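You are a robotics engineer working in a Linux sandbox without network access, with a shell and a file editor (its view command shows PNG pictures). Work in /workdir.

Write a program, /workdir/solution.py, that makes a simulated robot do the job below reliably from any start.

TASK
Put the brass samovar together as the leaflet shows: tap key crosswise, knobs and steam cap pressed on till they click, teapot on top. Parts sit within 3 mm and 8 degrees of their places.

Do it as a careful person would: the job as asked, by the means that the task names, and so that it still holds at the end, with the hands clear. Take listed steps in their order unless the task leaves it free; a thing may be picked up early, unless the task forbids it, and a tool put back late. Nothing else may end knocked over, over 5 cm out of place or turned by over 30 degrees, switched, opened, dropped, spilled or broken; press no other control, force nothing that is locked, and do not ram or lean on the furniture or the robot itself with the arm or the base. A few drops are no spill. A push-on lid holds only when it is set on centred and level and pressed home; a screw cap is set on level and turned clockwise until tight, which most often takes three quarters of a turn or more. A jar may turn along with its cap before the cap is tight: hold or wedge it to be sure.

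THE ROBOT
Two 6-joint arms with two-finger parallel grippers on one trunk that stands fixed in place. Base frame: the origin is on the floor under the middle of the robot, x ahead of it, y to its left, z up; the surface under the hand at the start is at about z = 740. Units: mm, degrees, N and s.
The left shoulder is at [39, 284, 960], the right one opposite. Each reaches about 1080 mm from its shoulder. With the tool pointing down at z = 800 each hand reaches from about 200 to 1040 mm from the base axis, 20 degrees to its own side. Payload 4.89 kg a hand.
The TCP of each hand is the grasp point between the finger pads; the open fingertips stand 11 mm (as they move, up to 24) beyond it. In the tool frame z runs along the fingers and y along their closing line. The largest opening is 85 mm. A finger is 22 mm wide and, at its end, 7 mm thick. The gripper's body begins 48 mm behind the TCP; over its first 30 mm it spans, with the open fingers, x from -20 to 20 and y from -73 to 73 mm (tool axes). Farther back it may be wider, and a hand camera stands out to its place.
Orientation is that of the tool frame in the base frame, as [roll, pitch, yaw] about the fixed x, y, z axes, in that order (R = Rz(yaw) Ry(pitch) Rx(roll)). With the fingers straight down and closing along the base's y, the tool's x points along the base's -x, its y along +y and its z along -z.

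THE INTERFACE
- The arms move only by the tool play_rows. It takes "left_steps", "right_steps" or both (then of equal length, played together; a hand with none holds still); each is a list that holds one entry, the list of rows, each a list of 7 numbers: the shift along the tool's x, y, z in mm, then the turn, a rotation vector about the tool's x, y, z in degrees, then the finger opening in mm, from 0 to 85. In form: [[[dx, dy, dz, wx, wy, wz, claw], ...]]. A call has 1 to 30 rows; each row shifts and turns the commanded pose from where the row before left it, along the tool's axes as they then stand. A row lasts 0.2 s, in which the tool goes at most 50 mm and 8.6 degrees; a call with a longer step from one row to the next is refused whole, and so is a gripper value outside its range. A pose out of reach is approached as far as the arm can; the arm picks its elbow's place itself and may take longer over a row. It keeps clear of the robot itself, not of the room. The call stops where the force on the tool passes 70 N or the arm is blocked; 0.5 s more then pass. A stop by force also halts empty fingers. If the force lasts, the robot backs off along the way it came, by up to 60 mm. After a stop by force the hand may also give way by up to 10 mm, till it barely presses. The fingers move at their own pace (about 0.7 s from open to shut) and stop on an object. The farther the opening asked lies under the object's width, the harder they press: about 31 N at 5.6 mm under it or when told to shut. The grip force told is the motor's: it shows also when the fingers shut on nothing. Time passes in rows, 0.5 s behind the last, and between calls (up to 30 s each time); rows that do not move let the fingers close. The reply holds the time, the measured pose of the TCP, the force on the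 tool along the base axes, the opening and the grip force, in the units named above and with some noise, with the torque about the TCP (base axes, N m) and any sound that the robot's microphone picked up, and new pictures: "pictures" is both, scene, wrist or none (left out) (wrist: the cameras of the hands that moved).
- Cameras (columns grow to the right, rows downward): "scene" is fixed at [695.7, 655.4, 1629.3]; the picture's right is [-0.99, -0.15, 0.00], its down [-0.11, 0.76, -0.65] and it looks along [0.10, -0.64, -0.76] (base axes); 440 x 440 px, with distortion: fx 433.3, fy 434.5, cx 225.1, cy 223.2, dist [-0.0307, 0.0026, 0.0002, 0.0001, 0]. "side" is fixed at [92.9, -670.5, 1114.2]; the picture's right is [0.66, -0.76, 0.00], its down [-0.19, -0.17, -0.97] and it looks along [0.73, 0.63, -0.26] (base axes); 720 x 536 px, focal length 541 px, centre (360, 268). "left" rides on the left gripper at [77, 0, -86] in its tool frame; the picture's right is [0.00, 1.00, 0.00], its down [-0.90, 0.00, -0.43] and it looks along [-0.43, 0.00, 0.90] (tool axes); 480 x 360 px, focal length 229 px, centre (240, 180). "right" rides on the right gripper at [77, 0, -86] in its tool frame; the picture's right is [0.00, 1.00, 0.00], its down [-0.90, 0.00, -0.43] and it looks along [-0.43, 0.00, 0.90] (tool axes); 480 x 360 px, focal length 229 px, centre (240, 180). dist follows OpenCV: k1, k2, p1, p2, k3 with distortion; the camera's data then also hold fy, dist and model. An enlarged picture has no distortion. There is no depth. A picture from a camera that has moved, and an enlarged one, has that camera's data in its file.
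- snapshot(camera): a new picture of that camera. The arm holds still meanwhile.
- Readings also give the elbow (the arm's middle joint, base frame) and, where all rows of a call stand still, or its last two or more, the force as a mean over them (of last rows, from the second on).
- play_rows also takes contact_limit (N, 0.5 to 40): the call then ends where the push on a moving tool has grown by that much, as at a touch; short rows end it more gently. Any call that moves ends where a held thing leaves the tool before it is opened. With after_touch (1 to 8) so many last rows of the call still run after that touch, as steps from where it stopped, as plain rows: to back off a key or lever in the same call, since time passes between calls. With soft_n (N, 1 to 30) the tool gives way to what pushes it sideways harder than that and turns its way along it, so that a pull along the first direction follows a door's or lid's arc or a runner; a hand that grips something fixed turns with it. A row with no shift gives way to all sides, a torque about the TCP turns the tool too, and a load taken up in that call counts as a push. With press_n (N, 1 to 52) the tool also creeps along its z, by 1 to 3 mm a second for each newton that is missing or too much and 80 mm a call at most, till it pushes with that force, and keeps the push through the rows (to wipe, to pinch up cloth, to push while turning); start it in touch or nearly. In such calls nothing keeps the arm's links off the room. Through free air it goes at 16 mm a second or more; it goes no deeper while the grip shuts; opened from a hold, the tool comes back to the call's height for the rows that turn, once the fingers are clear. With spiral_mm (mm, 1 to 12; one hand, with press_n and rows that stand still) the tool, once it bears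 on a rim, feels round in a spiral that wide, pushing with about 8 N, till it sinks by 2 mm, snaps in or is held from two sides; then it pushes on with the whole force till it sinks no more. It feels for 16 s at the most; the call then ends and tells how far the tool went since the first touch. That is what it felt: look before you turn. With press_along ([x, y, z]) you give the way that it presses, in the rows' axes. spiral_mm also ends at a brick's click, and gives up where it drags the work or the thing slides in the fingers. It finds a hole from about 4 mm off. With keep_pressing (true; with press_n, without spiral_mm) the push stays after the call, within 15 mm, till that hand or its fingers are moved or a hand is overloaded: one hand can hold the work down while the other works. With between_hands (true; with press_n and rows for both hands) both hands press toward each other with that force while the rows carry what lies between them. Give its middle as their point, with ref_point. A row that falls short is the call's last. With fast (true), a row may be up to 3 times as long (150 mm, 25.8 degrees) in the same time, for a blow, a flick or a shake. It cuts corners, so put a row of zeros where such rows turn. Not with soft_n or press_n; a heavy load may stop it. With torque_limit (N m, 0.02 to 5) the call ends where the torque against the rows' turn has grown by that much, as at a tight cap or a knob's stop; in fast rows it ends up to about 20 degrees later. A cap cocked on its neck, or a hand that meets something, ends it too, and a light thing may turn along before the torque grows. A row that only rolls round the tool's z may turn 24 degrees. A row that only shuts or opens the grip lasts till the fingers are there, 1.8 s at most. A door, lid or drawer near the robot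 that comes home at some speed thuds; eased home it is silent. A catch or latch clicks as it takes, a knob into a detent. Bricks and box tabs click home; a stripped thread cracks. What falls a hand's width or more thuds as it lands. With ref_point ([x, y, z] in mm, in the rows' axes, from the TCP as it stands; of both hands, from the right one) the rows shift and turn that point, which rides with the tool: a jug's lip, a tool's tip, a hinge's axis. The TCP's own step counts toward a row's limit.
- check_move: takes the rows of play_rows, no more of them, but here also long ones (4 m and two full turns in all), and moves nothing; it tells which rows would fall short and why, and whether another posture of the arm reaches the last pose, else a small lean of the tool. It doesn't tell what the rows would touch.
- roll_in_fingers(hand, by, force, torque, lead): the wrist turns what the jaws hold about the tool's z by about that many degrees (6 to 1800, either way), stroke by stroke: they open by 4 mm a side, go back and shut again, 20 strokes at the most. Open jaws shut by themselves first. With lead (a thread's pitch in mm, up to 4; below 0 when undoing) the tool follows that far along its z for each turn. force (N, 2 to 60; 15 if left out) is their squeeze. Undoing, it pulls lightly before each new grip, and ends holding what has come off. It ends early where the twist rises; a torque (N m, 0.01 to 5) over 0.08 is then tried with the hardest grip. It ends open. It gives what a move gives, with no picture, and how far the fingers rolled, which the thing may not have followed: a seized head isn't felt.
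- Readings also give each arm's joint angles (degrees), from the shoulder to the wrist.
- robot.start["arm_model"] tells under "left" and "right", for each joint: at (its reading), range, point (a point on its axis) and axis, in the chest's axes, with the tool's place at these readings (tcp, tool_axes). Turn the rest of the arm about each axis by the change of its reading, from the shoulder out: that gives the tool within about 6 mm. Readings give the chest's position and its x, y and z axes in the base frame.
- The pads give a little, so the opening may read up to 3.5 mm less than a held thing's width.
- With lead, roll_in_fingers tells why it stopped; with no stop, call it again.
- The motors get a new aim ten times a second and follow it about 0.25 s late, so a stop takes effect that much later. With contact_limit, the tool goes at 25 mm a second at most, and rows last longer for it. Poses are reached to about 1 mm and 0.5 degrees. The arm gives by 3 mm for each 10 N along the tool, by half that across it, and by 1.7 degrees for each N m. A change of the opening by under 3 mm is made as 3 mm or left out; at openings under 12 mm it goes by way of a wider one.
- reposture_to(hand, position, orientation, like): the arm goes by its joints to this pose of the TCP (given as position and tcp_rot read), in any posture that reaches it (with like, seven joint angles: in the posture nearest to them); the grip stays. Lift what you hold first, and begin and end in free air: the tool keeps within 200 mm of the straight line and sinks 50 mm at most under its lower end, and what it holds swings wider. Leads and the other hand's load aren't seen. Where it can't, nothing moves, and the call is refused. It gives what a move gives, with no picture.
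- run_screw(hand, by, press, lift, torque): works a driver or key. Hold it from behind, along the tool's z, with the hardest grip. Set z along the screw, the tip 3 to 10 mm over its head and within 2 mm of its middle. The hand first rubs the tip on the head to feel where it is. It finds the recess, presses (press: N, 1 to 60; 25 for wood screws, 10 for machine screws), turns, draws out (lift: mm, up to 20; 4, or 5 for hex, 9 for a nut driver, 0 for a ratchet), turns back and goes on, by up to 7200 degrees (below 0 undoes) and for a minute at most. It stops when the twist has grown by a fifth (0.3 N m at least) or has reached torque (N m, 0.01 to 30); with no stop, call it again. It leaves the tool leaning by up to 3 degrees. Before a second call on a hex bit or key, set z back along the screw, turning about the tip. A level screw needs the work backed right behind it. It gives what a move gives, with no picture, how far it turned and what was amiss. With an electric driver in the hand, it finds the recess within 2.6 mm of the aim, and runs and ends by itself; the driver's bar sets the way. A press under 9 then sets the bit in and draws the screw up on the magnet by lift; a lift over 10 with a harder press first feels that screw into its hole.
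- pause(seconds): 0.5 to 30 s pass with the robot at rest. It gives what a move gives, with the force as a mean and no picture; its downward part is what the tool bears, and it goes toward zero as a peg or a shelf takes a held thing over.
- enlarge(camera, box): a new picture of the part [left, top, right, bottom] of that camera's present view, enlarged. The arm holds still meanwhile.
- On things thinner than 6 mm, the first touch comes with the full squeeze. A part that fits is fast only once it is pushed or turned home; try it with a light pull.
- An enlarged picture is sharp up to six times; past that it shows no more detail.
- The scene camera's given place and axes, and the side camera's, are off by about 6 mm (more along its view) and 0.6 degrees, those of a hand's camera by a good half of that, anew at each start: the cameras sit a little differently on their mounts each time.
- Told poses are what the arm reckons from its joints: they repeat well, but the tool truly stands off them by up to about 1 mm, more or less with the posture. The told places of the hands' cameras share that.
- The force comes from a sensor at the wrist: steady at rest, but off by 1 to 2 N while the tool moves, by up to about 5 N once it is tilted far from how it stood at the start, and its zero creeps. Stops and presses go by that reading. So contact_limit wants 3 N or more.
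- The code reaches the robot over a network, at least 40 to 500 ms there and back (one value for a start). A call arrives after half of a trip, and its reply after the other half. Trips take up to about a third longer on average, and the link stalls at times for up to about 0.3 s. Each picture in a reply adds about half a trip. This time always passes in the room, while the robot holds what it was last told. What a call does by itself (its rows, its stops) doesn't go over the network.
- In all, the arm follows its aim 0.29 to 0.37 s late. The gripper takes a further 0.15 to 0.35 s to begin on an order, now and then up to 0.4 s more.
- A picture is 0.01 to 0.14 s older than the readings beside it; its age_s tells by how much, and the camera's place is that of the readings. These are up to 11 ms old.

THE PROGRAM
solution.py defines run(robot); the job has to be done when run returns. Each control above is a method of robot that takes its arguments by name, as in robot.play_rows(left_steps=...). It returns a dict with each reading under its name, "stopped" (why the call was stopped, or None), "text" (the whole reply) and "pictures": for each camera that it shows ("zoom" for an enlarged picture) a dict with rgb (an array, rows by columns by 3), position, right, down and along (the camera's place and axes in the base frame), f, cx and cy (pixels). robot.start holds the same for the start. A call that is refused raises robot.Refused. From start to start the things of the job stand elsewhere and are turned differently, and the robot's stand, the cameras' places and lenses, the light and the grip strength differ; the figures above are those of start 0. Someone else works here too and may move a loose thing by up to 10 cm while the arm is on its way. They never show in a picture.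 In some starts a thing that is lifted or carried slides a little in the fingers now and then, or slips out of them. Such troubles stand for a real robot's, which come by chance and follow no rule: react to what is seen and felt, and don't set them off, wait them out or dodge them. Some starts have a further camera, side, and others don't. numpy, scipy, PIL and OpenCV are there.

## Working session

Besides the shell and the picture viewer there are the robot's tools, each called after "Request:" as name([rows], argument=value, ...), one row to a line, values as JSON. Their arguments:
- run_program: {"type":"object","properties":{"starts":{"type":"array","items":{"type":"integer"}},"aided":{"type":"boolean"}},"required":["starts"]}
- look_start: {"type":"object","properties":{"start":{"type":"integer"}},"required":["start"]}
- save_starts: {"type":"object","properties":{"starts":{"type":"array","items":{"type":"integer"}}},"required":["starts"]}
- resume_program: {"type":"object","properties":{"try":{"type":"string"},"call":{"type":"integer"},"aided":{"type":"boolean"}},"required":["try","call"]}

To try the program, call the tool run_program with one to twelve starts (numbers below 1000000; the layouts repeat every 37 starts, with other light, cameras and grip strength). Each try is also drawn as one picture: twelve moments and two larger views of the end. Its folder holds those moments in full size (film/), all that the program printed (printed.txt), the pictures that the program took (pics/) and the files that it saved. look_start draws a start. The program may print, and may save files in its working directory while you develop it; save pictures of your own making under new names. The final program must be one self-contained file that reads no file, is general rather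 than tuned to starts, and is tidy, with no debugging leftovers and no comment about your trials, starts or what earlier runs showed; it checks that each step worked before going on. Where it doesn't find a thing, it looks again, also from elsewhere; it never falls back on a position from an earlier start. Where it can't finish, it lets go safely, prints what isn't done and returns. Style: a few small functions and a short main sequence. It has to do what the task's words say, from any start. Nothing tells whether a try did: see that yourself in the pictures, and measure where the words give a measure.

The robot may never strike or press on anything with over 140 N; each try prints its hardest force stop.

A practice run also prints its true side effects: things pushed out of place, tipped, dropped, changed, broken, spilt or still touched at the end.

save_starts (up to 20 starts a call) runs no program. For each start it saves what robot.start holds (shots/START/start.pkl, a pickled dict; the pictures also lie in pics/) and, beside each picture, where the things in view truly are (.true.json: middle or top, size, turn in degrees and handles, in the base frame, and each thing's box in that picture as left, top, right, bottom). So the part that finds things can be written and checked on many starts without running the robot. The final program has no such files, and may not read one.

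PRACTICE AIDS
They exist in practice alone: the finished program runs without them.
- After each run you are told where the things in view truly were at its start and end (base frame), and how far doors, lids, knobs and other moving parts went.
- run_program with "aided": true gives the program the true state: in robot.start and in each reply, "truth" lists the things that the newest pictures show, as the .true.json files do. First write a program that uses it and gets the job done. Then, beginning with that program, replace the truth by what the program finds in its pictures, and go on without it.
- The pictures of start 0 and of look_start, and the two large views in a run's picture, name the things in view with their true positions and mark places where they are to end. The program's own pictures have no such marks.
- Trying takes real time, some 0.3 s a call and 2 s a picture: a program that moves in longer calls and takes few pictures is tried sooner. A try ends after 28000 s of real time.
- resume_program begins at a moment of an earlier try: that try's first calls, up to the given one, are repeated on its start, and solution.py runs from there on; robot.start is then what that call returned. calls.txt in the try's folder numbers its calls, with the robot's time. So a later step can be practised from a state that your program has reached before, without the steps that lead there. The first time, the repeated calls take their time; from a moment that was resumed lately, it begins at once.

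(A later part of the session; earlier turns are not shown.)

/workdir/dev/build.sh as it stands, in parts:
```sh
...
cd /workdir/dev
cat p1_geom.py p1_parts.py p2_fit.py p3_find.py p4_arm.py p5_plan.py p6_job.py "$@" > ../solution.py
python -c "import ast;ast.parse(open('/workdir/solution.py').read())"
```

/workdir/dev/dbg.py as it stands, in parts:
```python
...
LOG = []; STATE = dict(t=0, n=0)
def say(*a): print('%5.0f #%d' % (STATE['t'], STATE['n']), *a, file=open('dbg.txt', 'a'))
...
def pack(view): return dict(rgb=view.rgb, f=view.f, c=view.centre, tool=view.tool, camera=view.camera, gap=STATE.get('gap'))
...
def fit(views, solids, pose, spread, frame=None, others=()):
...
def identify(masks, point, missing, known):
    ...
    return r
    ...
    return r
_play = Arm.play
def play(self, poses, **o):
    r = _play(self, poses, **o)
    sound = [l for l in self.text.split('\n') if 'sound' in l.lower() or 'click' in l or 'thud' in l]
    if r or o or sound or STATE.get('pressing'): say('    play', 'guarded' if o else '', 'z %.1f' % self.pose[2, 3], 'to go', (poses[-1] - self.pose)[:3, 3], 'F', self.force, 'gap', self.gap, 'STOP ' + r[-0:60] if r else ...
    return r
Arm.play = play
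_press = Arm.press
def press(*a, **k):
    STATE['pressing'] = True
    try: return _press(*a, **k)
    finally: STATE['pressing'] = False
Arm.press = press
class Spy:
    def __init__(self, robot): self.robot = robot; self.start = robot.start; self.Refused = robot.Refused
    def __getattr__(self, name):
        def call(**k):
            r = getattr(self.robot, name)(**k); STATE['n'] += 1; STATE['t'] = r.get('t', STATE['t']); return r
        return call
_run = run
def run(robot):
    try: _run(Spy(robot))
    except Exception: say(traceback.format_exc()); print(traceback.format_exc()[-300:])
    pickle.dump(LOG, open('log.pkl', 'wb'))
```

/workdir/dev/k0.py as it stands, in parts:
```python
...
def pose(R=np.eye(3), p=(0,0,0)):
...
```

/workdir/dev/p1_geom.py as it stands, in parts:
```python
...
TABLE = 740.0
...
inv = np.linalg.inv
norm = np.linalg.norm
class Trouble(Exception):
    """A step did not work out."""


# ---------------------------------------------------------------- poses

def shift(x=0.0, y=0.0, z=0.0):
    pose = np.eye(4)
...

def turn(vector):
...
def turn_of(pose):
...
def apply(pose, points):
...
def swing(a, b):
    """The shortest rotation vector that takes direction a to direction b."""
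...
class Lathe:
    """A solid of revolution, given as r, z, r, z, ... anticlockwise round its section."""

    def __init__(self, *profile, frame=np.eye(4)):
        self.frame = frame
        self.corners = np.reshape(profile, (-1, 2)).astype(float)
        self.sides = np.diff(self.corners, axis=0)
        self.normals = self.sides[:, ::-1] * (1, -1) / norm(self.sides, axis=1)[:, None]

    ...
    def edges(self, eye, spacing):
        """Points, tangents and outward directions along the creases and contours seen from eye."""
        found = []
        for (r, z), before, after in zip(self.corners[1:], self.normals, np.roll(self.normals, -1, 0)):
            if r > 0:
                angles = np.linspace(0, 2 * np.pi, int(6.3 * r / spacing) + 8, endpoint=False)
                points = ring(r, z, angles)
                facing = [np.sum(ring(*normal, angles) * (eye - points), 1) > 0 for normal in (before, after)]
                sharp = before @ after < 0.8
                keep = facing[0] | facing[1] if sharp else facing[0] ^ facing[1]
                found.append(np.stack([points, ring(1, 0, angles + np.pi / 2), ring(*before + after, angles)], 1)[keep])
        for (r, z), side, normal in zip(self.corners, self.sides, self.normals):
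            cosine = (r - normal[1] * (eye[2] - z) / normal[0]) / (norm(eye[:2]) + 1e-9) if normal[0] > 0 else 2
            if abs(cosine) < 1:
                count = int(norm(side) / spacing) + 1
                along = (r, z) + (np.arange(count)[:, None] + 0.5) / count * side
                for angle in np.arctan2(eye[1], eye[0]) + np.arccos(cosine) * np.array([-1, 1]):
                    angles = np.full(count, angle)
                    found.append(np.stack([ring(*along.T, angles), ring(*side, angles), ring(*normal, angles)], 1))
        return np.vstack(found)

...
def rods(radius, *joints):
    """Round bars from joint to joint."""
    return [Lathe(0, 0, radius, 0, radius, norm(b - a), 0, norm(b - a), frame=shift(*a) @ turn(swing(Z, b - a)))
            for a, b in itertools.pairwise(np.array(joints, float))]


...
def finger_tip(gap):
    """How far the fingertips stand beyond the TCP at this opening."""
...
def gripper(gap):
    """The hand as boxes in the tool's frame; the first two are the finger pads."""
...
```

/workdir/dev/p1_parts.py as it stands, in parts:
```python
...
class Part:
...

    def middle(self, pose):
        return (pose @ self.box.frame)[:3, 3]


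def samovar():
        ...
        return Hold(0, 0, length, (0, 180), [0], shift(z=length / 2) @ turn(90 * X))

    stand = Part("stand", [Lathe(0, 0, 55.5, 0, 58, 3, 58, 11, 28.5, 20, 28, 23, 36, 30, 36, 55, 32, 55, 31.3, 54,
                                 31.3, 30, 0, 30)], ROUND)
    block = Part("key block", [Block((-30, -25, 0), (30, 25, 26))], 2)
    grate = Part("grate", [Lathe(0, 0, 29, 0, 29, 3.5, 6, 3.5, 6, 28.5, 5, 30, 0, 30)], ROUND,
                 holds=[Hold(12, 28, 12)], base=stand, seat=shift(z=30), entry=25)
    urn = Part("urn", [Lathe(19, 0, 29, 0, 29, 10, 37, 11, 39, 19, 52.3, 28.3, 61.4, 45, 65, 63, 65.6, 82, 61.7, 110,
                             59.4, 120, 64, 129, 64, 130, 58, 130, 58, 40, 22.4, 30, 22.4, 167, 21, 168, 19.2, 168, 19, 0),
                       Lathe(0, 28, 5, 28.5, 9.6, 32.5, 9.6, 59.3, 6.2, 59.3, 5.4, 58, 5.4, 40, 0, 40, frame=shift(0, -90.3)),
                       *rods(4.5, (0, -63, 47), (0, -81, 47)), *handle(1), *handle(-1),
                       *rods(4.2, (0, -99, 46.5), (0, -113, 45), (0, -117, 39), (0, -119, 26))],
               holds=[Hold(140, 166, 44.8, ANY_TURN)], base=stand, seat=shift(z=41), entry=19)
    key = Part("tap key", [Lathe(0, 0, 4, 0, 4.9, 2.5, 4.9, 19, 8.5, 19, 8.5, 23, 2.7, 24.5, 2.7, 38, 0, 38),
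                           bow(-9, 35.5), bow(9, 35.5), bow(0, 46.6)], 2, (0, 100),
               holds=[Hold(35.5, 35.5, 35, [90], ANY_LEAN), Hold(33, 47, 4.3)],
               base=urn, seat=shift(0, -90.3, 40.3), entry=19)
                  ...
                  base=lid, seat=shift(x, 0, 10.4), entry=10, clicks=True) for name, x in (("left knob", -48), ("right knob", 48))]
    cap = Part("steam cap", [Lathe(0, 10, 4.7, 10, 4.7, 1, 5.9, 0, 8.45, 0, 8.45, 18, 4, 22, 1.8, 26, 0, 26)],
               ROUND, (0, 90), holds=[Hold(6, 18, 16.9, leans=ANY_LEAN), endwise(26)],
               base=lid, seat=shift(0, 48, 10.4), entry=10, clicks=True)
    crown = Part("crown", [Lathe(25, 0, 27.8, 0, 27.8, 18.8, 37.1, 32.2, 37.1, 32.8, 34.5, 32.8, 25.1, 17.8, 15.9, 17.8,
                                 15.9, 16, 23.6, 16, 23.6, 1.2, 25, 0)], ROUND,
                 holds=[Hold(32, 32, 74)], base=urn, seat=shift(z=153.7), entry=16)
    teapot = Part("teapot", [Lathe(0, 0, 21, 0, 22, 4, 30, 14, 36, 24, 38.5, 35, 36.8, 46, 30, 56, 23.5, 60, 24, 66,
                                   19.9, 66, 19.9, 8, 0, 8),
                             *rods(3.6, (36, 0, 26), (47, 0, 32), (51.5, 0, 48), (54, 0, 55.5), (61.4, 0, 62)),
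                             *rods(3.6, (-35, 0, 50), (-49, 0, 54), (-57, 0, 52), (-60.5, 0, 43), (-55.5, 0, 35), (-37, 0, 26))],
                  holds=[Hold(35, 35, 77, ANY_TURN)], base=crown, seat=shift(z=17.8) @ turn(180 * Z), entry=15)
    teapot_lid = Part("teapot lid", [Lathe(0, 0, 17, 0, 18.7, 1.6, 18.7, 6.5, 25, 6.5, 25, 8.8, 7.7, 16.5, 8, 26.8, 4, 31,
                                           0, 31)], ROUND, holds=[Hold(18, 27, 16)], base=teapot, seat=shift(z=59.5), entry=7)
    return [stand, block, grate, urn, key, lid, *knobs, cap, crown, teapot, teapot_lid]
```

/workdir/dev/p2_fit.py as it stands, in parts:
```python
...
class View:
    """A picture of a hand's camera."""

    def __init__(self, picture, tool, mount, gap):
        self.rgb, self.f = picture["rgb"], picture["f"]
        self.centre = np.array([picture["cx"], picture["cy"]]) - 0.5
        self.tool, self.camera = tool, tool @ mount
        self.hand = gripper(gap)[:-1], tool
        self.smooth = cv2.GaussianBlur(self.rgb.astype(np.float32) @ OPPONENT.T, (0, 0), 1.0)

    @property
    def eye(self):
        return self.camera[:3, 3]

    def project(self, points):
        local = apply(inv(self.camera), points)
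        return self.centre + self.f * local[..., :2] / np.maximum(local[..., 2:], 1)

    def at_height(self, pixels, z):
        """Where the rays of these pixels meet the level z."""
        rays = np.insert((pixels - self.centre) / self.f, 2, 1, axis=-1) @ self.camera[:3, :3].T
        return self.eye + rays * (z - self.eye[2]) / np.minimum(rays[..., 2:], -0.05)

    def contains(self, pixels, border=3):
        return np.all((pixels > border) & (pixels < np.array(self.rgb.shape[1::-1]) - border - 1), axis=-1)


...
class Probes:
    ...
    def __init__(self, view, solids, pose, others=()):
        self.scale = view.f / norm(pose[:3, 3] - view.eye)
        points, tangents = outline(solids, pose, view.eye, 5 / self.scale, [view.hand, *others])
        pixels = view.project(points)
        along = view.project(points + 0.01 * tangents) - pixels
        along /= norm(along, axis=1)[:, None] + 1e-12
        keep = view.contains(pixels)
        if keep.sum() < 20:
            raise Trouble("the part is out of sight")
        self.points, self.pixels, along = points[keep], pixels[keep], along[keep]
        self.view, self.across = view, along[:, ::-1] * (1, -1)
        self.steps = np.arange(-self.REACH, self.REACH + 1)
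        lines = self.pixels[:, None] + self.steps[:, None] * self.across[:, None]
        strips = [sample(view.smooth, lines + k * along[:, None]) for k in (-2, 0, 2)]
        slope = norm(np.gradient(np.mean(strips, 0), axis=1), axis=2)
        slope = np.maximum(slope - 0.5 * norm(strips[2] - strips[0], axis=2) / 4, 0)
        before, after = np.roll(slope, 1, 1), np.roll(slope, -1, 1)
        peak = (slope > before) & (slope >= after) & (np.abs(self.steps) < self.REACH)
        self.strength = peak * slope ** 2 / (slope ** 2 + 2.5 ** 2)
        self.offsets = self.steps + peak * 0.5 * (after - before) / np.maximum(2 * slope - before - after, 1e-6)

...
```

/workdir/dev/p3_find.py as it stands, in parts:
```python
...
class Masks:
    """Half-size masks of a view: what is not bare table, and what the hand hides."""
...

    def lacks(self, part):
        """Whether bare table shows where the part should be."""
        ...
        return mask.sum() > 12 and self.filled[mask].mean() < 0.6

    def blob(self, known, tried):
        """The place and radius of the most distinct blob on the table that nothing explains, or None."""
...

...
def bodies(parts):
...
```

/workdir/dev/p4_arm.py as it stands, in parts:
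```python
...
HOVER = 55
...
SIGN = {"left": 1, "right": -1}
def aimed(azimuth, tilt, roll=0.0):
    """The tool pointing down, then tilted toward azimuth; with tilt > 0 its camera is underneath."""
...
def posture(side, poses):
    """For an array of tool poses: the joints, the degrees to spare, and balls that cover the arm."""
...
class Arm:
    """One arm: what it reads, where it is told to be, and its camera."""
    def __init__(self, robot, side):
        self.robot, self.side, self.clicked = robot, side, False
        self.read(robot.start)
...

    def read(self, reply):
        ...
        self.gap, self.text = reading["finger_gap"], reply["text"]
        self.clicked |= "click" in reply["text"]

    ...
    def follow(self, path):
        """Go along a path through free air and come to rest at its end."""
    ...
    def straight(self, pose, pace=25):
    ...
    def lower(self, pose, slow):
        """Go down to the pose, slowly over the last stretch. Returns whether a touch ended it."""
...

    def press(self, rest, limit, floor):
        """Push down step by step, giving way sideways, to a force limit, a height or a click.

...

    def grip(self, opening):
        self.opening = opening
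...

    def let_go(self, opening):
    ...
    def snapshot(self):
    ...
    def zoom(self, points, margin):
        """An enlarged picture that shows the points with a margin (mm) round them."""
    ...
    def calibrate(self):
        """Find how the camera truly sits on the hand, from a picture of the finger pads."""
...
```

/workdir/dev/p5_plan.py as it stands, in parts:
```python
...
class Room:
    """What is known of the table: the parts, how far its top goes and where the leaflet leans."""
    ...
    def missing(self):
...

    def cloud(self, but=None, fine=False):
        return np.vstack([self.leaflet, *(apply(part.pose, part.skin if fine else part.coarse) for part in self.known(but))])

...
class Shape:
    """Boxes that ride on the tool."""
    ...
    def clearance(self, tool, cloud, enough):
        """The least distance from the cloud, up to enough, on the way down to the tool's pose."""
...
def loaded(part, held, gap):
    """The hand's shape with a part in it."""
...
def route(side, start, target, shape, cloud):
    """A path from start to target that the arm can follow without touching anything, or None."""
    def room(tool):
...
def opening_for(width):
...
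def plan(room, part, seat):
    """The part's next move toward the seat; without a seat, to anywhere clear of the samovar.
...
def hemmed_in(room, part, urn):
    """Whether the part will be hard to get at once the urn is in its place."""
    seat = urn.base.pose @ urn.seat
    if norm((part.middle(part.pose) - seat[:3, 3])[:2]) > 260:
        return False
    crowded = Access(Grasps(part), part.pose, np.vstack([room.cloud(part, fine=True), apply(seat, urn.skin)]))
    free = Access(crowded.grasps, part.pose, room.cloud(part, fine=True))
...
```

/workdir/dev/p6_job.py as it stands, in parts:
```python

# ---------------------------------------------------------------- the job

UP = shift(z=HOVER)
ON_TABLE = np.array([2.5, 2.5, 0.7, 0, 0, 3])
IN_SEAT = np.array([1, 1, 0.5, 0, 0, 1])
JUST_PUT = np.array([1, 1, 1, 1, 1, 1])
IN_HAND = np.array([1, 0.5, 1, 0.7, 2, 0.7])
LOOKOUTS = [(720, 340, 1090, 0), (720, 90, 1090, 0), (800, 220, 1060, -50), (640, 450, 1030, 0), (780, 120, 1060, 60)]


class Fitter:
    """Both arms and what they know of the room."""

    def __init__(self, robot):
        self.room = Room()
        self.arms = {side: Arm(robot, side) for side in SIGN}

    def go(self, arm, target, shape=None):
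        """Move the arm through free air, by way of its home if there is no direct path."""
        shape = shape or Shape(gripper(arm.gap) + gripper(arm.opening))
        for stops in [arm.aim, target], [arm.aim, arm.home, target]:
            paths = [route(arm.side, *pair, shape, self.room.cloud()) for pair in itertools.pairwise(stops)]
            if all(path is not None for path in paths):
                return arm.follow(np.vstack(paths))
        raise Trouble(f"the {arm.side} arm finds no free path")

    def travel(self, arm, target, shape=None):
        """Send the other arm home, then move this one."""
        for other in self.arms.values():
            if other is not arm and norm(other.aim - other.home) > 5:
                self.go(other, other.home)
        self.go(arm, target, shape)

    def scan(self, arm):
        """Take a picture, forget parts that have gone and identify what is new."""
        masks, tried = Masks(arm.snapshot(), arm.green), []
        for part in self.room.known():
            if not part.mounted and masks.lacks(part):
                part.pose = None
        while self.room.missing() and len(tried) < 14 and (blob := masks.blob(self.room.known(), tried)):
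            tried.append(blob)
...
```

```bash
cd /workdir/dev; python - <<'E'
s=open('p1_geom.py').read()
s=s.replace('''    def __init__(self, *profile, frame=np.eye(4)):
        self.frame = frame
''','''    def __init__(self, *profile, frame=np.eye(4), creased=True):
        self.frame, self.creased = frame, creased
''').replace('''        found = []
        for (r, z), before, after in zip(self.corners[1:], self.normals, np.roll(self.normals, -1, 0)):
            if r > 0:
''','''        found = [np.zeros((0, 3, 3))]
        for (r, z), before, after in zip(self.corners[1:], self.normals, np.roll(self.normals, -1, 0)):
            if r > 0 and self.creased:
''').replace('''    return [Lathe(0, 0, radius, 0, radius, norm(b - a), 0, norm(b - a), frame=shift(*a) @ turn(swing(Z, b - a)))
            for a, b in''','''    return [Lathe(0, 0, radius, 0, radius, norm(b - a), 0, norm(b - a), frame=shift(*a) @ turn(swing(Z, b - a)),
                  creased=len(joints) == 2) for a, b in''')
open('p1_geom.py','w').write(s)
s=open('p1_parts.py').read()
s=s.replace("19.9, 66, 19.9, 8, 0, 8)","19.9, 66, 19.9, 22, 17, 14, 10, 9, 0, 8)")
s=s.replace("58, 130, 58, 40, 22.4, 30, 22.4, 167","58, 130, 58, 60, 52, 42, 38, 28, 22.4, 24, 22.4, 167")
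open('p1_parts.py','w').write(s)

s=open('p4_arm.py').read()
old=s[s.index("    def press(self"):s.index("    def grip(self")]
new='''    def feel_down(self, rest, floor):
        """Push lightly down to the floor height, giving way sideways. rest is the force read in free air."""
        self.play([self.aim] * 3)
        for _ in range(30):
            push = self.force - rest
            if push[2] > 9 or self.pose[2, 3] < floor:
                break
            self.play([shift(*0.12 * push[:2], -1.5) @ self.aim] * 4)
        self.ease(rest)

    def press(self, rest, floor):
        """Push straight down, harder and harder, until something snaps home or the hand sinks to the floor height."""
        start = self.pose
        for _ in range(25):
            if self.snapped or (self.force - rest)[2] > 50 or self.pose[2, 3] < floor:
                break
            self.play([shift(*0.6 * (start - self.pose)[:2, 3], -2.2) @ self.aim] * 3)
        self.ease(rest)

    def ease(self, rest):
        """Take back most of a push."""
        if (self.force - rest)[2] > 3:
            self.play([shift(z=-0.8 * (self.aim - self.pose)[2, 3]) @ self.aim] * 3)

'''
s=s.replace(old,new).replace('self.clicked |= "click" in reply["text"]','self.snapped |= any(sound in reply["text"] for sound in ("snap", "click"))').replace("self.side, self.clicked =","self.side, self.snapped =")
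open('p4_arm.py','w').write(s)

s=open('p3_find.py').read()
old=s[s.index("    def lacks(self"):s.index("    def blob(self")]
s=s.replace(old,"")
open('p3_find.py','w').write(s)

s=open('p5_plan.py').read()
s+='''

def fingertip_pose(room, part):
    """The hand and the pose in which its shut fingertips rest on the part's top."""
    top, shape, cloud = apply(part.pose, 2 * part.box.half[2] * Z), Shape(gripper(0)), room.cloud(part, fine=True)
    for tilt, azimuth, roll, side in itertools.product((0, 10, 20, 30), range(0, 360, 30), (0, 180, 90, 270), SIGN):
        tool = shift(*top) @ aimed(azimuth, tilt, roll) @ shift(z=-finger_tip(0))
        if posture(side, np.array([tool, shift(z=HOVER) @ tool]))[1].min() > 12 and shape.clearance(tool, cloud, 6) > 4:
            return side, tool
    raise Trouble(f"no fingertip can get at the {part.name}")
'''
open('p5_plan.py','w').write(s)

open('p6_job.py','w').write('''

# ---------------------------------------------------------------- the job

UP = shift(z=HOVER)
LOOKOUTS = [(720, 340, 1090, 0), (720, 90, 1090, 0), (800, 220, 1060, -50), (640, 450, 1030, 0), (780, 120, 1060, 60)]

# How far a pose may be off, along and about x, y and z.
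ON_TABLE = np.array([2.5, 2.5, 0.7, 0, 0, 3])
IN_SEAT = np.array([1, 1, 0.5, 0, 0, 1])
ASKEW = np.array([1, 1, 1, 1, 1, 1])
IN_HAND = np.array([1, 0.5, 1, 0.7, 2, 0.7])


class Fitter:
    """Both arms and what they know of the room."""

    def __init__(self, robot):
        self.room = Room()
        self.arms = {side: Arm(robot, side) for side in SIGN}

    def go(self, arm, target, shape=None):
        """Move the arm through free air, by way of its home if there is no direct path."""
        shape = shape or Shape(gripper(arm.gap) + gripper(arm.opening))
        for stops in [arm.aim, target], [arm.aim, arm.home, target]:
            paths = [route(arm.side, *pair, shape, self.room.cloud()) for pair in itertools.pairwise(stops)]
            if all(path is not None for path in paths):
                return arm.follow(np.vstack(paths))
        raise Trouble(f"the {arm.side} arm finds no free path")

    def travel(self, arm, target, shape=None):
        """Send the other arm home, then move this one."""
        for other in self.arms.values():
            if other is not arm and norm(other.aim - other.home) > 5:
                self.go(other, other.home)
        self.go(arm, target, shape)

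    def scan(self, arm):
        """Take a picture and look closely at whatever in it could be a missing part."""
        masks, tried = Masks(arm.snapshot(), arm.green), []
        while self.room.missing() and len(tried) < 14 and (blob := masks.blob(self.room.known(), tried)):
            tried.append(blob)
            close = Masks(arm.zoom([blob[0]], 1.3 * blob[1] + 25), arm.green)
            if found := identify(close, blob[0], self.room.missing(), self.room.known()):
                found[0].pose = found[1]
        return masks

    def lookouts(self, stations):
        """Scan from each station with each arm."""
        for side, (x, y, z, yaw) in itertools.product(SIGN, stations):
            self.arms[side].opening = 85
            self.travel(self.arms[side], shift(x, SIGN[side] * y, z) @ aimed(SIGN[side] * yaw, 0))
            yield self.scan(self.arms[side])

    def search(self, *parts):
        """Look from more and more places until these parts are found."""
        scans = itertools.chain(self.lookouts(LOOKOUTS[:2]), self.lookouts(LOOKOUTS[2:]))
        while lost := [part.name for part in parts if part.pose is None]:
            if next(scans, None) is None:
                raise Trouble(f"the {lost[0]} is nowhere to be seen")

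    def prepare(self):
        """Calibrate both cameras, find all parts and map the table."""
        for arm in self.arms.values():
            self.go(arm, arm.home)
            arm.calibrate()
        survey = list(self.lookouts(LOOKOUTS[:2]))
        with suppress(Trouble):
            self.search(*self.room.parts)
        self.room.chart(survey)
        self.room.sort_knobs()

    def measure(self, arm, part, pose, spread, frame=None, others=()):
        """Fit the part near the pose in an enlarged picture, with a narrow and a wide search."""
        view = arm.zoom(apply(pose, part.coarse), 8)
        others = [*bodies(self.room.known(part)), *others]
        frame = shift(*part.middle(pose)) if frame is None else frame
        (near, support), (far, better) = (fit([view], part.solids, pose, spread * k, frame, others)
                                          for k in (1, np.where(spread < 1, 1, 3)))
        if max(support, better) < 0.45:
            raise Trouble(f"the {part.name} is not where it should be")
        return far if better > support + 0.06 else near

    def pick(self, arm, part, grasp, width):
        """Go to the part, look at it again and shut the fingers on it. Returns its pose in the hand."""
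        arm.opening = opening_for(width)
        self.travel(arm, UP @ part.pose @ grasp)
        planned, part.pose = part.pose, None
        part.pose = self.measure(arm, part, planned, ON_TABLE if planned[2, 3] < TABLE + 25 else ASKEW)
        tool = part.pose @ grasp
        if (np.abs(tool - planned @ grasp)[:3] > (0.1, 0.1, 0.1, 12)).any() \\
                or Shape(gripper(arm.gap)).clearance(tool, self.room.cloud(part, fine=True), 3) < 2:
            raise Trouble(f"the {part.name} has moved")
        arm.straight(UP @ tool)
        touched = arm.lower(tool, 4)
        held, part.pose = inv(arm.pose) @ part.pose, None
        if not touched:
            arm.grip(0)
        if touched or abs(arm.gap - width) > 3.5:
            arm.let_go(opening_for(width))
            raise Trouble(f"the fingers missed the {part.name}")
        return held

    def aim_part(self, arm, part, held, goal):
        """Measure the part in the hand, and its seat if it is bound there. Returns both poses."""
        carried = self.measure(arm, part, arm.pose @ held, IN_HAND, arm.pose @ shift(z=finger_tip(arm.gap) - 8))
        if goal is None:
            base = part.base
            seen = base.pose
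            with suppress(OutOfSight):
                seen = self.measure(arm, base, seen, IN_SEAT, others=[(part.solids, carried)])
            base.pose = shift(z=base.pose[2, 3] - seen[2, 3]) @ seen
            goal = seen @ part.seat
        return inv(arm.pose) @ carried, goal

    def put(self, arm, part, held, goal):
        """Set the held part down at the goal on the table, or without a goal in its seat."""
        entry, clicks = (part.entry, part.clicks) if goal is None else (0, False)
        above = shift(z=entry + 18)
        arm.straight(UP @ arm.aim)
        self.travel(arm, above @ (part.place if goal is None else goal) @ inv(held), loaded(part, held, arm.gap))
        for _ in range(4):
            held, target = self.aim_part(arm, part, held, goal)
            tool = target @ inv(held)
            arm.straight(shift(z=entry + 7) @ tool)
            rest, level, arm.snapped = arm.force, tool[2, 3] + 1.3 * clicks, False
            arm.lower(shift(z=-8) @ tool, 99)
            if arm.pose[2, 3] > level + 1.5:
                arm.feel_down(rest, level + 0.5)
            if arm.pose[2, 3] < level + 2.5 and arm.gap > 2:
                break
            arm.straight(above @ tool)
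        else:
            raise Trouble(f"the {part.name} does not go down into its place")
        if clicks:
            arm.press(rest, level - 4)
        part.pose, part.mounted = target, clicks and arm.snapped
        arm.let_go(opening_for(arm.gap))

    def put_back(self, arm, part, held, origin):
        """After a failed move: if the part is still in the hand, set it down where it was taken from."""
        arm.grip(0)
        if arm.gap > 2:
            with suppress(Trouble):
                self.go(arm, UP @ origin, loaded(part, held, arm.gap))
            arm.lower(shift(z=TABLE - arm.aim[2, 3]) @ arm.aim, 0)
        arm.let_go(opening_for(arm.gap))

    def press_home(self, part):
        """Press on the part's top with shut fingertips until it clicks."""
        side, tool = fingertip_pose(self.room, part)
        arm = self.arms[side]
        arm.opening = 0
        self.travel(arm, UP @ tool)
        arm.straight(shift(z=10) @ tool)
        rest, arm.snapped = arm.force, False
        arm.lower(shift(z=-4) @ tool, 99)
        arm.press(rest, tool[2, 3] - 4)
        part.mounted = arm.snapped
        arm.straight(UP @ tool)

    def check(self, arm, part):
        """Look whether the part that has just been let go sits in its place, and see to its click."""
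        seen = self.measure(arm, part, part.pose, ASKEW)
        error = inv(part.pose) @ seen
        if norm(error[:3, 3]) > 2.5 + part.clicks or norm(turn_of(error)) > 5:
            part.pose = seen
            raise Trouble(f"the {part.name} does not sit right")
        part.pose = shift(z=part.place[2, 3] - seen[2, 3]) @ seen @ turn(swing(Z, seen[2, :3]))
        if part.clicks:
            self.press_home(part)
        else:
            part.mounted = True

    def move(self, part, seat):
        """Plan and make one move of the part: into the seat or on the way to it, or without a seat aside."""
        side, grasp, width, goal = plan(self.room, part, seat)
        arm = self.arms[side]
        try:
            held = self.pick(arm, part, grasp, width)
            origin = arm.aim
            try:
                self.put(arm, part, held, None if goal is seat else goal)
            except Trouble:
                self.put_back(arm, part, held, origin)
                raise
            if goal is seat and not part.mounted:
                self.check(arm, part)
        finally:
            if part.pose is None:
                self.scan(arm)

    def set_aside(self, part, urn):
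        """Move the part to a free spot if the urn, once in its place, would be in the way of taking it."""
        for _ in range(3):
            with suppress(Trouble):
                self.search(part)
                if hemmed_in(self.room, part, urn):
                    self.move(part, None)
                return

    def mount(self, part):
        """Move the part, looking and planning anew after any trouble, until it sits in its place."""
        why = "it keeps ending up elsewhere"
        for _ in range(10):
            self.search(part, part.base)
            try:
                self.move(part, part.place)
            except Trouble as trouble:
                why = trouble
            if part.mounted:
                return
        raise Trouble(f"gave up on the {part.name}: {why}")

    def withdraw(self):
        for arm in self.arms.values():
            with suppress(Trouble):
                self.go(arm, arm.home)


def run(robot):
    fitter = Fitter(robot)
    _, _, grate, urn, *later = fitter.room.parts
    try:
        fitter.prepare()
        fitter.mount(grate)
        for part in later:
            fitter.set_aside(part, urn)
        for part in urn, *later:
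            fitter.mount(part)
    except (Trouble, robot.Refused) as trouble:
        undone = ", ".join(part.name for part in (grate, urn, *later) if not part.mounted)
        print(f"Stopped, because {trouble}. Not in place: {undone}.")
    fitter.withdraw()
''')
s=open('p1_parts.py').read()
s=s.replace('''    def middle(self, pose):''','''    @property
    def place(self):
        return self.base.pose @ self.seat

    def middle(self, pose):''')
open('p1_parts.py','w').write(s)
s=open('p1_geom.py').read()
s=s.replace('''    """A step did not work out."""
''','''    """A step did not work out."""


class OutOfSight(Trouble):
    """Too little of a part shows in the picture."""
''')
open('p1_geom.py','w').write(s)
s=open('p2_fit.py').read()
s=s.replace('raise Trouble("the part is out of sight")','raise OutOfSight("a part is out of sight")')
open('p2_fit.py','w').write(s)
s=open('p5_plan.py').read()
s=s.replace('''    def cloud(self, but''','''    def sort_knobs(self):
        """The knobs are alike: let the one that lies farther left be the left one."""
        left, right = (part for part in self.known() + self.missing() if "knob" in part.name)
        if right.pose is not None and left.pose[1, 3] < right.pose[1, 3]:
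            left.pose, right.pose = right.pose, left.pose

    def cloud(self, but''').replace("seat = urn.base.pose @ urn.seat\n    if norm((part.middle(part.pose) - seat[:3, 3])","if norm((part.middle(part.pose) - urn.place[:3, 3])").replace("apply(seat, urn.skin)","apply(urn.place, urn.skin)")
open('p5_plan.py','w').write(s)

s=open('dbg.py').read()
a=s.index("_play = Arm.play"); b=s.index("class Spy")
s=s[:a]+'''_play = Arm.play
def play(self, poses, **o):
    r = _play(self, poses, **o)
    odd = [l for l in self.text.split('\\n') if not l.startswith(('left', 'right', 'chest', 't:', 'stopped'))]
    short = r and ('touch' if 'as was asked' in r else 'STOP ' + r)
    if r or o or odd or STATE.get('pressing'): say('    ' + (STATE.get('pressing') or ('lower' if o else 'move')), 'z %.1f' % self.pose[2, 3], 'to go', (poses[-1] - self.pose)[:3, 3], 'F', self.force, 'gap', self.gap, short or '', odd or '')
    return r
Arm.play = play
def _wrap(name):
    inner = getattr(Arm, name)
    def outer(*a, **k):
        STATE['pressing'] = name
        try: return inner(*a, **k)
        finally: STATE['pressing'] = False
    setattr(Arm, name, outer)
_wrap('press'); _wrap('feel_down')
def _loud(name):
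    inner = getattr(Fitter, name)
    def outer(*a, **k):
        if name != 'move': say('DO', name)
        try: return inner(*a, **k)
        except Trouble as e: say('TROUBLE in', name, ':', e); raise
    setattr(Fitter, name, outer)
for _n in 'move', 'put_back', 'press_home': _loud(_n)
_blob = Masks.blob
_scan = Fitter.scan
def scan(self, arm):
    known = [(p.name, p.pose) for p in self.room.known()]; say('SCAN', arm.side, arm.pose[:3, 3], 'missing', len(self.room.missing())); n = STATE['n']; STATE['gap'] = arm.gap
    m = _scan(self, arm); LOG.append(dict(kind='scan', n=n, view=pack(m.view), green=arm.green, others=known)); return m
Fitter.scan = scan
_chart = Room.chart
def chart(self, survey):
    _chart(self, survey); LOG.append(dict(kind='chart', n=STATE['n'], leaflet=self.leaflet, spots=self.spots, others=[(p.name, p.pose) for p in self.known()]))
Room.chart = chart
'''+s[b:]
s=s.replace("    pickle.dump(LOG","    say('END'); pickle.dump(LOG")
open('dbg.py','w').write(s)
E
./build.sh dbg.py; cat > show.sh <<'E'
#!/bin/sh
grep -v ' blob \|  press \|  feel_down ' /workdir/runs/$1/dbg.txt | cut -c1-170
E
chmod +x show.sh
```

```text
(no output)
```

Request:
run_program(starts=[1,2,3,4])

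```text
start 1: the program ran to its end; ended at 515 s after 270 calls; force stops 0; side effects: none; picture: runs/013_start1/film.png
truly, at the start (base frame, mm): fire grate middle [759.0, -9.0, 755.0], turned -71.0 degrees; samovar urn middle [1021.0, 175.0, 824.0], turned 90.0 degrees; tap key middle [720.0, 216.0, 748.0], turned 88.0 degrees; samovar lid middle [856.0, -213.0, 753.0], turned -95.0 degrees; samovar crown middle [714.0, -331.0, 756.0], turned 161.0 degrees; small teapot middle [853.0, -467.0, 773.0], turned 179.0 degrees; small teapot lid middle [669.0, 349.0, 755.0], turned 68.0 degrees; lid knob middle [747.0, -77.0, 751.0], turned 98.0 degrees; lid knob middle [993.0, 15.0, 751.0], turned -53.0 degrees; steam cap middle [755.0, -150.0, 748.0], turned 68.0 degrees; samovar stand middle [870.0, -50.0, 767.0], turned -90.0 degrees; key block middle [796.0, 241.0, 753.0], turned -94.0 degrees
truly, at the end (base frame, mm): fire grate middle [870.0, -51.0, 785.0], turned -90.0 degrees; samovar urn middle [842.0, -51.0, 865.0], turned -90.0 degrees; tap key middle [780.0, -51.0, 848.0], turned -79.0 degrees; samovar lid middle [870.0, -50.0, 918.0], turned -89.0 degrees; samovar crown middle [714.0, -331.0, 756.0], turned 161.0 degrees; small teapot middle [853.0, -467.0, 773.0], turned 179.0 degrees; small teapot lid middle [669.0, 349.0, 755.0], turned 68.0 degrees; lid knob middle [871.0, -98.0, 931.0], turned -146.0 degrees; lid knob middle [870.0, -2.0, 931.0], turned 158.0 degrees; steam cap middle [699.0, 122.0, 749.0], turned 150.0 degrees
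Stopped, because gave up on the steam cap: the fingers missed the steam cap. Not in place: steam cap, crown, teapot, teapot lid.

start 2: the program ran to its end; ended at 931 s after 516 calls; force stops 0; side effects: none; picture: runs/013_start2/film.png
truly, at the start (base frame, mm): fire grate middle [719.0, -3.0, 755.0], turned 82.0 degrees; samovar urn middle [953.0, 237.0, 824.0], turned -129.0 degrees; tap key middle [799.0, 419.0, 768.0], turned -85.0 degrees; samovar lid middle [803.0, -242.0, 753.0], turned -83.0 degrees; samovar crown middle [766.0, -459.0, 756.0], turned -62.0 degrees; small teapot middle [917.0, -508.0, 773.0], turned -62.0 degrees; small teapot lid middle [707.0, 295.0, 755.0], turned 62.0 degrees; lid knob middle [827.0, -370.0, 751.0], turned -93.0 degrees; lid knob middle [700.0, -363.0, 751.0], turned 134.0 degrees; steam cap middle [948.0, -161.0, 748.0], turned 23.0 degrees; key block middle [705.0, 180.0, 753.0], turned -90.0 degrees; samovar stand middle [870.0, -50.0, 767.0], turned -90.0 degrees
truly, at the end (base frame, mm): fire grate middle [870.0, -50.0, 785.0], turned 62.0 degrees; samovar urn middle [842.0, -51.0, 865.0], turned -89.0 degrees; tap key middle [780.0, -52.0, 848.0], turned -90.0 degrees; samovar lid middle [870.0, -49.0, 918.0], turned -89.0 degrees; samovar crown middle [871.0, -50.0, 951.0], turned 60.0 degrees; small teapot middle [872.0, -50.0, 986.0], turned -91.0 degrees; small teapot lid middle [872.0, -51.0, 1027.0], turned 31.0 degrees; lid knob middle [871.0, -97.0, 931.0], turned -128.0 degrees; lid knob middle [869.0, -1.0, 931.0], turned 141.0 degrees; steam cap middle [918.0, -48.0, 928.0], turned 54.0 degrees

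start 3: the program ran to its end; ended at 984 s after 534 calls; force stops 0; side effects: none; picture: runs/013_start3/film.png
truly, at the start (base frame, mm): fire grate middle [830.0, 561.0, 755.0], turned 18.0 degrees; samovar urn middle [888.0, 298.0, 824.0], turned 89.0 degrees; tap key middle [707.0, 107.0, 768.0], turned 161.0 degrees; samovar lid middle [832.0, -47.0, 753.0], turned 94.0 degrees; samovar crown middle [732.0, -269.0, 756.0], turned 104.0 degrees; small teapot middle [897.0, -347.0, 773.0], turned 77.0 degrees; small teapot lid middle [680.0, 41.0, 755.0], turned 21.0 degrees; lid knob middle [716.0, -97.0, 751.0], turned 19.0 degrees; lid knob middle [647.0, -78.0, 751.0], turned -132.0 degrees; steam cap middle [816.0, -147.0, 748.0], turned -67.0 degrees; key block middle [655.0, 330.0, 753.0], turned -90.0 degrees
truly, at the end (base frame, mm): fire grate middle [820.0, 101.0, 785.0], turned -102.0 degrees; samovar urn middle [792.0, 100.0, 865.0], turned -90.0 degrees; tap key middle [730.0, 100.0, 848.0], turned -90.0 degrees; samovar lid middle [820.0, 101.0, 918.0], turned -90.0 degrees; samovar crown middle [819.0, 100.0, 951.0], turned 134.0 degrees; small teapot middle [819.0, 100.0, 986.0], turned -91.0 degrees; small teapot lid middle [819.0, 99.0, 1027.0], turned 11.0 degrees; lid knob middle [820.0, 53.0, 931.0], turned -100.0 degrees; lid knob middle [820.0, 149.0, 931.0], turned 140.0 degrees; steam cap middle [868.0, 101.0, 928.0], turned -170.0 degrees; key block middle [655.0, 330.0, 753.0], turned -90.0 degrees

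start 4: the program ran to its end; ended at 194 s after 250 calls; force stops 0; side effects: none; picture: runs/013_start4/film.png
truly, at the start (base frame, mm): fire grate middle [935.0, 6.0, 755.0], turned 55.0 degrees; samovar urn middle [841.0, 343.0, 824.0], turned 179.0 degrees; tap key middle [759.0, 503.0, 768.0], turned 37.0 degrees; samovar lid middle [878.0, -141.0, 753.0], turned 16.0 degrees; samovar crown middle [649.0, -271.0, 756.0], turned -140.0 degrees; small teapot middle [834.0, -311.0, 773.0], turned 87.0 degrees; small teapot lid middle [635.0, 482.0, 755.0], turned 133.0 degrees; lid knob middle [625.0, 131.0, 751.0], turned -97.0 degrees; lid knob middle [778.0, -20.0, 751.0], turned -127.0 degrees; steam cap middle [616.0, -38.0, 748.0], turned -176.0 degrees; key block middle [655.0, 330.0, 753.0], turned -90.0 degrees; samovar stand middle [820.0, 100.0, 767.0], turned -90.0 degrees
truly, at the end (base frame, mm): fire grate middle [820.0, 100.0, 785.0], turned 54.0 degrees; samovar urn middle [730.0, 269.0, 806.0], turned -133.0 degrees; tap key middle [759.0, 503.0, 768.0], turned 37.0 degrees; samovar lid middle [878.0, -141.0, 753.0], turned 16.0 degrees; samovar crown middle [649.0, -271.0, 756.0], turned -140.0 degrees; small teapot middle [834.0, -311.0, 773.0], turned 87.0 degrees; small teapot lid middle [635.0, 482.0, 755.0], turned 133.0 degrees; lid knob middle [625.0, 131.0, 751.0], turned -97.0 degrees; lid knob middle [778.0, -20.0, 751.0], turned -127.0 degrees; steam cap middle [616.0, -38.0, 748.0], turned -176.0 degrees; key block middle [655.0, 330.0, 753.0], turned -90.0 degrees
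Stopped, because the urn is nowhere to be seen. Not in place: urn, tap key, lid, left knob, right knob, steam cap, crown, teapot, teapot lid.
```

```bash
cd /workdir; dev/show.sh 013_start4 | tail -32; echo; dev/show.sh 013_start1 | tail -75
```

```text
   12 #7 SCAN left [ 720.2  340.3 1089.2] missing 12
   26 #23 SCAN left [ 719.8   90.7 1089.9] missing 4
   39 #40 SCAN right [ 720.3 -340.  1089.1] missing 1
   42 #44 SCAN right [ 720.2  -89.8 1089.4] missing 0
   42 #45 PLAN grate left w 12 SEAT az-30 tilt20 q6 -13 sp30 -> az-30 tilt20 q6 -17 sp56 0.1s
   52 #48   look table grate sup 0.69 0.69 d [-0.5 -0.3 -0.1] [0. 0. 0.] at [935.6   6.2 739.6] 
   58 #50     lower z 777.2 to go [-0.  -0.7 -0.6] F [-0.5  0.1 -0.2] gap 26.0  
   64 #54   look hand  grate sup 0.65 0.65 d [ 0.1 -0.5 -0.1] [ 0.2 -0.1 -0.1] at [819.6  99.8 813.5] 
   64 #55   look seat  stand sup 0.70 0.70 d [-0.7 -0.   0.3] [ 0.  0. -0.] at [819.9  99.8 739.9] 
   72 #57     lower z 807.3 to go [-0.2 -0.2 -8.9] F [ 0.1 -0.7  0. ] gap 12.0 touch 
   75 #60   look put   grate sup 0.62 0.62 d [ 0.3 -0.  -0.3] [0.1 0.1 0. ] at [820.2  99.8 769.7] 
   75 #60 PLAN urn left w 44.8 SEAT az-71 tilt10 q6 -76 sp61 -> az20 tilt10 q6 35 sp52 0.2s
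   79 #62   look table urn sup 0.78 0.78 d [-0.3  0.2  0.3] [ 0.  0. -0.] at [840.8 315.1 739.7] 
   85 #64     lower z 903.4 to go [-0.7  0.5 -0.7] F [-0.1  0.1  0.2] gap 58.4  
   90 #67     move z 1007.4 to go [ -13.5 -128.   -26.1] F [-0.3  0.1 -0.7] gap 20.4 STOP stopped in row 7 (left hand): the held thing left the tool; the commanded pose i
   90 #67 DO put_back
   95 #70 SCAN left [ 831.7  227.4 1062.5] missing 1
   95 #85 TROUBLE in move : the left arm stopped in row 7 (left hand): the held thing left the tool; the commanded pose is now the measured one
  102 #86 SCAN left [ 719.7  340.  1090.4] missing 1
  109 #102 SCAN left [ 719.8   89.7 1089.8] missing 1
  121 #119 SCAN right [ 719.7 -340.6 1089. ] missing 1
  128 #135 SCAN right [ 720.3  -90.5 1089.4] missing 1
  141 #152 SCAN left [ 799.7  220.  1060.2] missing 1
  148 #168 SCAN left [ 639.6  449.9 1030.5] missing 1
  156 #184 SCAN left [ 779.6  120.2 1060.1] missing 1
  169 #201 SCAN right [ 800.  -221.1 1059.7] missing 1
  176 #217 SCAN right [ 639.5 -451.  1029.9] missing 1
  184 #233 SCAN right [ 779.3 -120.4 1060. ] missing 1
  194 #250 END

  217 #116     lower z 766.2 to go [-1.3 -0.5  0.9] F [-0.8  0.6  0.2] gap 49.2  
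  229 #121   look hand  tap key sup 0.53 0.53 d [ 0.7 -0.5 -0.3] [-1.7  1.  -0.3] at [780.1 -49.5 857.7] 
  229 #122   look seat  urn sup 0.74 0.74 d [-0.3 -1.2  0.3] [ 0.   0.  -0.1] at [870.1 -51.6 781.2] 
  237 #124     lower z 856.5 to go [-0.4 -0.9 -7.8] F [-1.3  0.9  0.9] gap 35.2 touch 
  240 #127   look put   tap key sup 0.61 0.67 d [ 2.1 -0.3 -1.1] [-0.   0.6  1.5] at [781.6 -51.8 820.5] 
  240 #127 PLAN lid right w 56.8 SEAT az35 tilt10 q6 -31 sp51 -> az40 tilt10 q6 -25 sp35 0.3s
  244 #129   look table lid sup 0.78 0.78 d [-0.1  0.8  1.2] [ 0. -0.  0.] at [ 856.3 -213.1  739.9] 
  250 #131     lower z 772.0 to go [0.7 0.3 0.1] F [ 0.1 -0.1  0.4] gap 71.2  
  259 #135   look hand  lid sup 0.79 0.79 d [-0.1 -0.   0.1] [-0.  -0.3 -0.1] at [870.7 -51.1 961.2] 
  259 #136   look seat  urn sup 0.79 0.79 d [0.9 0.4 0.3] [ 0.  -0.   0.1] at [871.  -51.1 781.2] 
  270 #139     lower z 937.2 to go [ 0.6  0.9 -8.4] F [ 0.7 -0.1  0.9] gap 55.9 touch 
  273 #142   look put   lid sup 0.76 0.76 d [-0.7 -0.6 -0.3] [ 0.3 -0.2 -0. ] at [870.4 -51.6 904.8] 
  273 #142 PLAN left knob right w 21.8 SEAT az120 tilt40 q6 -124 sp40 -> az-40 tilt50 q6 -118 sp27 0.7s
  279 #144   look table left knob sup 0.78 0.78 d [2.4 0.5 0.6] [ 0.   0.  -0.5] at [694.6 -86.1 751.5] 
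  285 #146     lower z 769.0 to go [ 0.6 -0.5  0.5] F [ 1.2 -0.4 -0.1] gap 35.2  
  293 #150   look hand  left knob sup 0.69 0.69 d [ 0.4  0.1 -0.1] [-0.1  0.8 -0. ] at [870.1  -3.5 943.6] 
  293 #151   look seat  lid sup 0.79 0.79 d [-0.5  0.1 -0.1] [-0.   0.  -0.1] at [869.9 -51.5 904.7] 
  298 #153     lower z 949.1 to go [  0.1  -0.8 -10.5] F [-1.7  0.9  0.5] gap 22.1 touch 
  307 #159 PLAN right knob right w 21.8 SEAT az-150 tilt30 q6 -18 sp49 -> az50 tilt60 q6 -30 sp34 0.2s
  312 #161   look table right knob sup 0.79 0.79 d [-1.3  3.3  0.1] [-0.   0.  -0.1] at [ 685.3 -224.6  751. ] 
  318 #163     lower z 769.8 to go [-1.6  0.9  0.3] F [ 0.8 -1.2 -1.1] gap 36.4  
  326 #167   look hand  right knob sup 0.92 0.92 d [ 0.4 -0.1 -0.3] [ 0.  -0.2  0. ] at [ 870.  -100.   942.6] 
  326 #168   look seat  lid sup 0.61 0.62 d [0.4 0.4 0.1] [-0.   0.   0.1] at [870.3 -51.1 904.8] 
  331 #170     lower z 952.6 to go [ -1.    0.2 -16.6] F [-0.1  1.   0.4] gap 21.6 touch 
  350 #183 PLAN steam cap right w 16.9 ('rest', array([693.6, 108.7, 748.4]), 0) az-112 tilt0 q6 -57 sp57 -> az-30 tilt0 q6 -29 sp45 5.7s
  358 #185   look table steam cap sup 0.82 0.82 d [ 0.7 -0.3  0.6] [ 0.  -0.  -0.3] at [ 749.9 -162.3  749. ] 
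  364 #187     lower z 768.0 to go [ 0.2 -1.   0.3] F [0.3 0.1 0.1] gap 31.2  
  371 #191   look hand  steam cap sup 0.89 0.89 d [ 0.5 -0.3 -0.1] [ 0.  -0.3  0. ] at [694.4 109.5 767. ] 
  375 #193     lower z 768.3 to go [-0.9 -1.4 -9.6] F [ 0.7 -0.2  1.1] gap 16.8 touch 
  379 #195 PLAN steam cap left w 16.9 ('rest', array([ 699.8, -100. ,  740. ]), 1) az-120 tilt60 q6 38 sp28 -> az-50 tilt30 q6 -21 sp54 3.8s
  392 #198   look table steam cap sup 0.79 0.79 d [-1.5  1.9 -0.1] [-0.  0. -0.] at [692.2 110.5 748.4] 
  397 #200     lower z 770.0 to go [-0.5 -0.7 -5.1] F [0.7 1.2 1.8] gap 30.8 touch 
  400 #202 SCAN left [708.  137.4 825.5] missing 1
  400 #204 TROUBLE in move : the fingers missed the steam cap
  400 #204 PLAN steam cap left w 16.9 ('rest', array([ 699.8, -100. ,  740. ]), 1) az-120 tilt60 q6 38 sp28 -> az-50 tilt30 q6 -21 sp54 3.9s
  406 #206   look table steam cap sup 0.79 0.79 d [-0.2 -0.1  0.4] [-0.   0.  -0.1] at [692.4 110.4 748.6] 
  410 #208     lower z 771.3 to go [-0.4 -0.9 -6.2] F [1.2 1.9 1.9] gap 30.8 touch 
  414 #210 SCAN left [707.3 136.3 826.2] missing 1
  414 #212 TROUBLE in move : the fingers missed the steam cap
  414 #212 PLAN steam cap left w 16.9 ('rest', array([ 699.8, -100. ,  740. ]), 1) az-120 tilt60 q6 38 sp28 -> az-50 tilt30 q6 -21 sp54 4.0s
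  419 #214   look table steam cap sup 0.79 0.79 d [0.3 0.4 0.3] [-0.  0. -0.] at [692.5 110.7 748.5] 
  424 #216     lower z 769.9 to go [ 0.4  0.6 -4.8] F [0.7 1.3 1.7] gap 30.8 touch 
  427 #218 SCAN left [708.  137.1 824.9] missing 1
  427 #220 TROUBLE in move : the fingers missed the steam cap
  427 #220 PLAN steam cap left w 16.9 ('rest', array([ 699.8, -100. ,  740. ]), 1) az-120 tilt60 q6 38 sp28 -> az-50 tilt30 q6 -21 sp54 4.1s
  433 #222   look table steam cap sup 0.78 0.78 d [0.1 0.4 0.4] [-0.   0.  -0.1] at [692.4 110.7 748.6] 
  437 #224     lower z 771.1 to go [-0.6 -0.6 -5.9] F [0.6 1.2 1.8] gap 30.8 touch 
  440 #226 SCAN left [707.2 136.  826.4] missing 1
  440 #228 TROUBLE in move : the fingers missed the steam cap
  440 #228 PLAN steam cap left w 16.9 ('rest', array([ 699.8, -100. ,  740. ]), 1) az-120 tilt60 q6 38 sp28 -> az-50 tilt30 q6 -21 sp54 3.8s
  446 #230   look table steam cap sup 0.77 0.77 d [0.  0.2 0.2] [-0.  0.  0.] at [692.4 110.6 748.4] 
  451 #232     lower z 770.9 to go [ 0.1  1.4 -5.5] F [0.5 1.8 4. ] gap 30.8 touch 
  454 #234 SCAN left [707.5 136.2 826. ] missing 1
  454 #236 TROUBLE in move : the fingers missed the steam cap
  454 #236 PLAN steam cap left w 16.9 ('rest', array([ 699.8, -100. ,  740. ]), 1) az-120 tilt60 q6 38 sp28 -> az-50 tilt30 q6 -21 sp54 3.9s
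  460 #238   look table steam cap sup 0.79 0.79 d [ 0.2 -0.   0.3] [-0.  0. -0.] at [692.5 110.4 748.5] 
  464 #240     lower z 769.8 to go [ 0.6 -0.2 -4.4] F [0.1 1.1 2.4] gap 30.8 touch 
  467 #242 SCAN left [708.3 136.9 825.5] missing 1
  467 #244 TROUBLE in move : the fingers missed the steam cap
  467 #244 PLAN steam cap left w 16.9 ('rest', array([ 699.8, -100. ,  740. ]), 1) az-120 tilt60 q6 38 sp28 -> az-50 tilt30 q6 -21 sp54 4.2s
  473 #246   look table steam cap sup 0.79 0.79 d [-0.2  0.1  0.4] [-0.   0.  -0.1] at [692.2 110.6 748.6] 
  478 #248     lower z 770.6 to go [-1.  -0.4 -5.2] F [1.  1.8 1.6] gap 30.8 touch 
  481 #250 SCAN left [706.3 136.7 825.4] missing 1
  481 #252 TROUBLE in move : the fingers missed the steam cap
  481 #252 PLAN steam cap left w 16.9 ('rest', array([ 699.8, -100. ,  740. ]), 1) az-120 tilt60 q6 38 sp28 -> az-50 tilt30 q6 -21 sp54 4.3s
  487 #254   look table steam cap sup 0.79 0.79 d [0.2 0.4 0.4] [-0.  0.  0.] at [692.4 110.8 748.6] 
  492 #256     lower z 769.3 to go [-0.1  0.3 -3.8] F [0.4 1.1 3.6] gap 30.8 touch 
  495 #258 SCAN left [708.1 137.  824.2] missing 1
  495 #260 TROUBLE in move : the fingers missed the steam cap
  495 #260 PLAN steam cap left w 16.9 ('rest', array([ 699.8, -100. ,  740. ]), 1) az-120 tilt60 q6 38 sp28 -> az-50 tilt30 q6 -21 sp54 3.9s
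  501 #262   look table steam cap sup 0.79 0.79 d [ 0.3 -0.   0.4] [-0.  0.  0.] at [692.5 110.5 748.6] 
  506 #264     lower z 769.7 to go [ 0.3 -0.9 -4.6] F [0.8 1.9 2.1] gap 30.8 touch 
  509 #266 SCAN left [707.6 136.8 825.1] missing 1
  509 #268 TROUBLE in move : the fingers missed the steam cap
  515 #270 END
```

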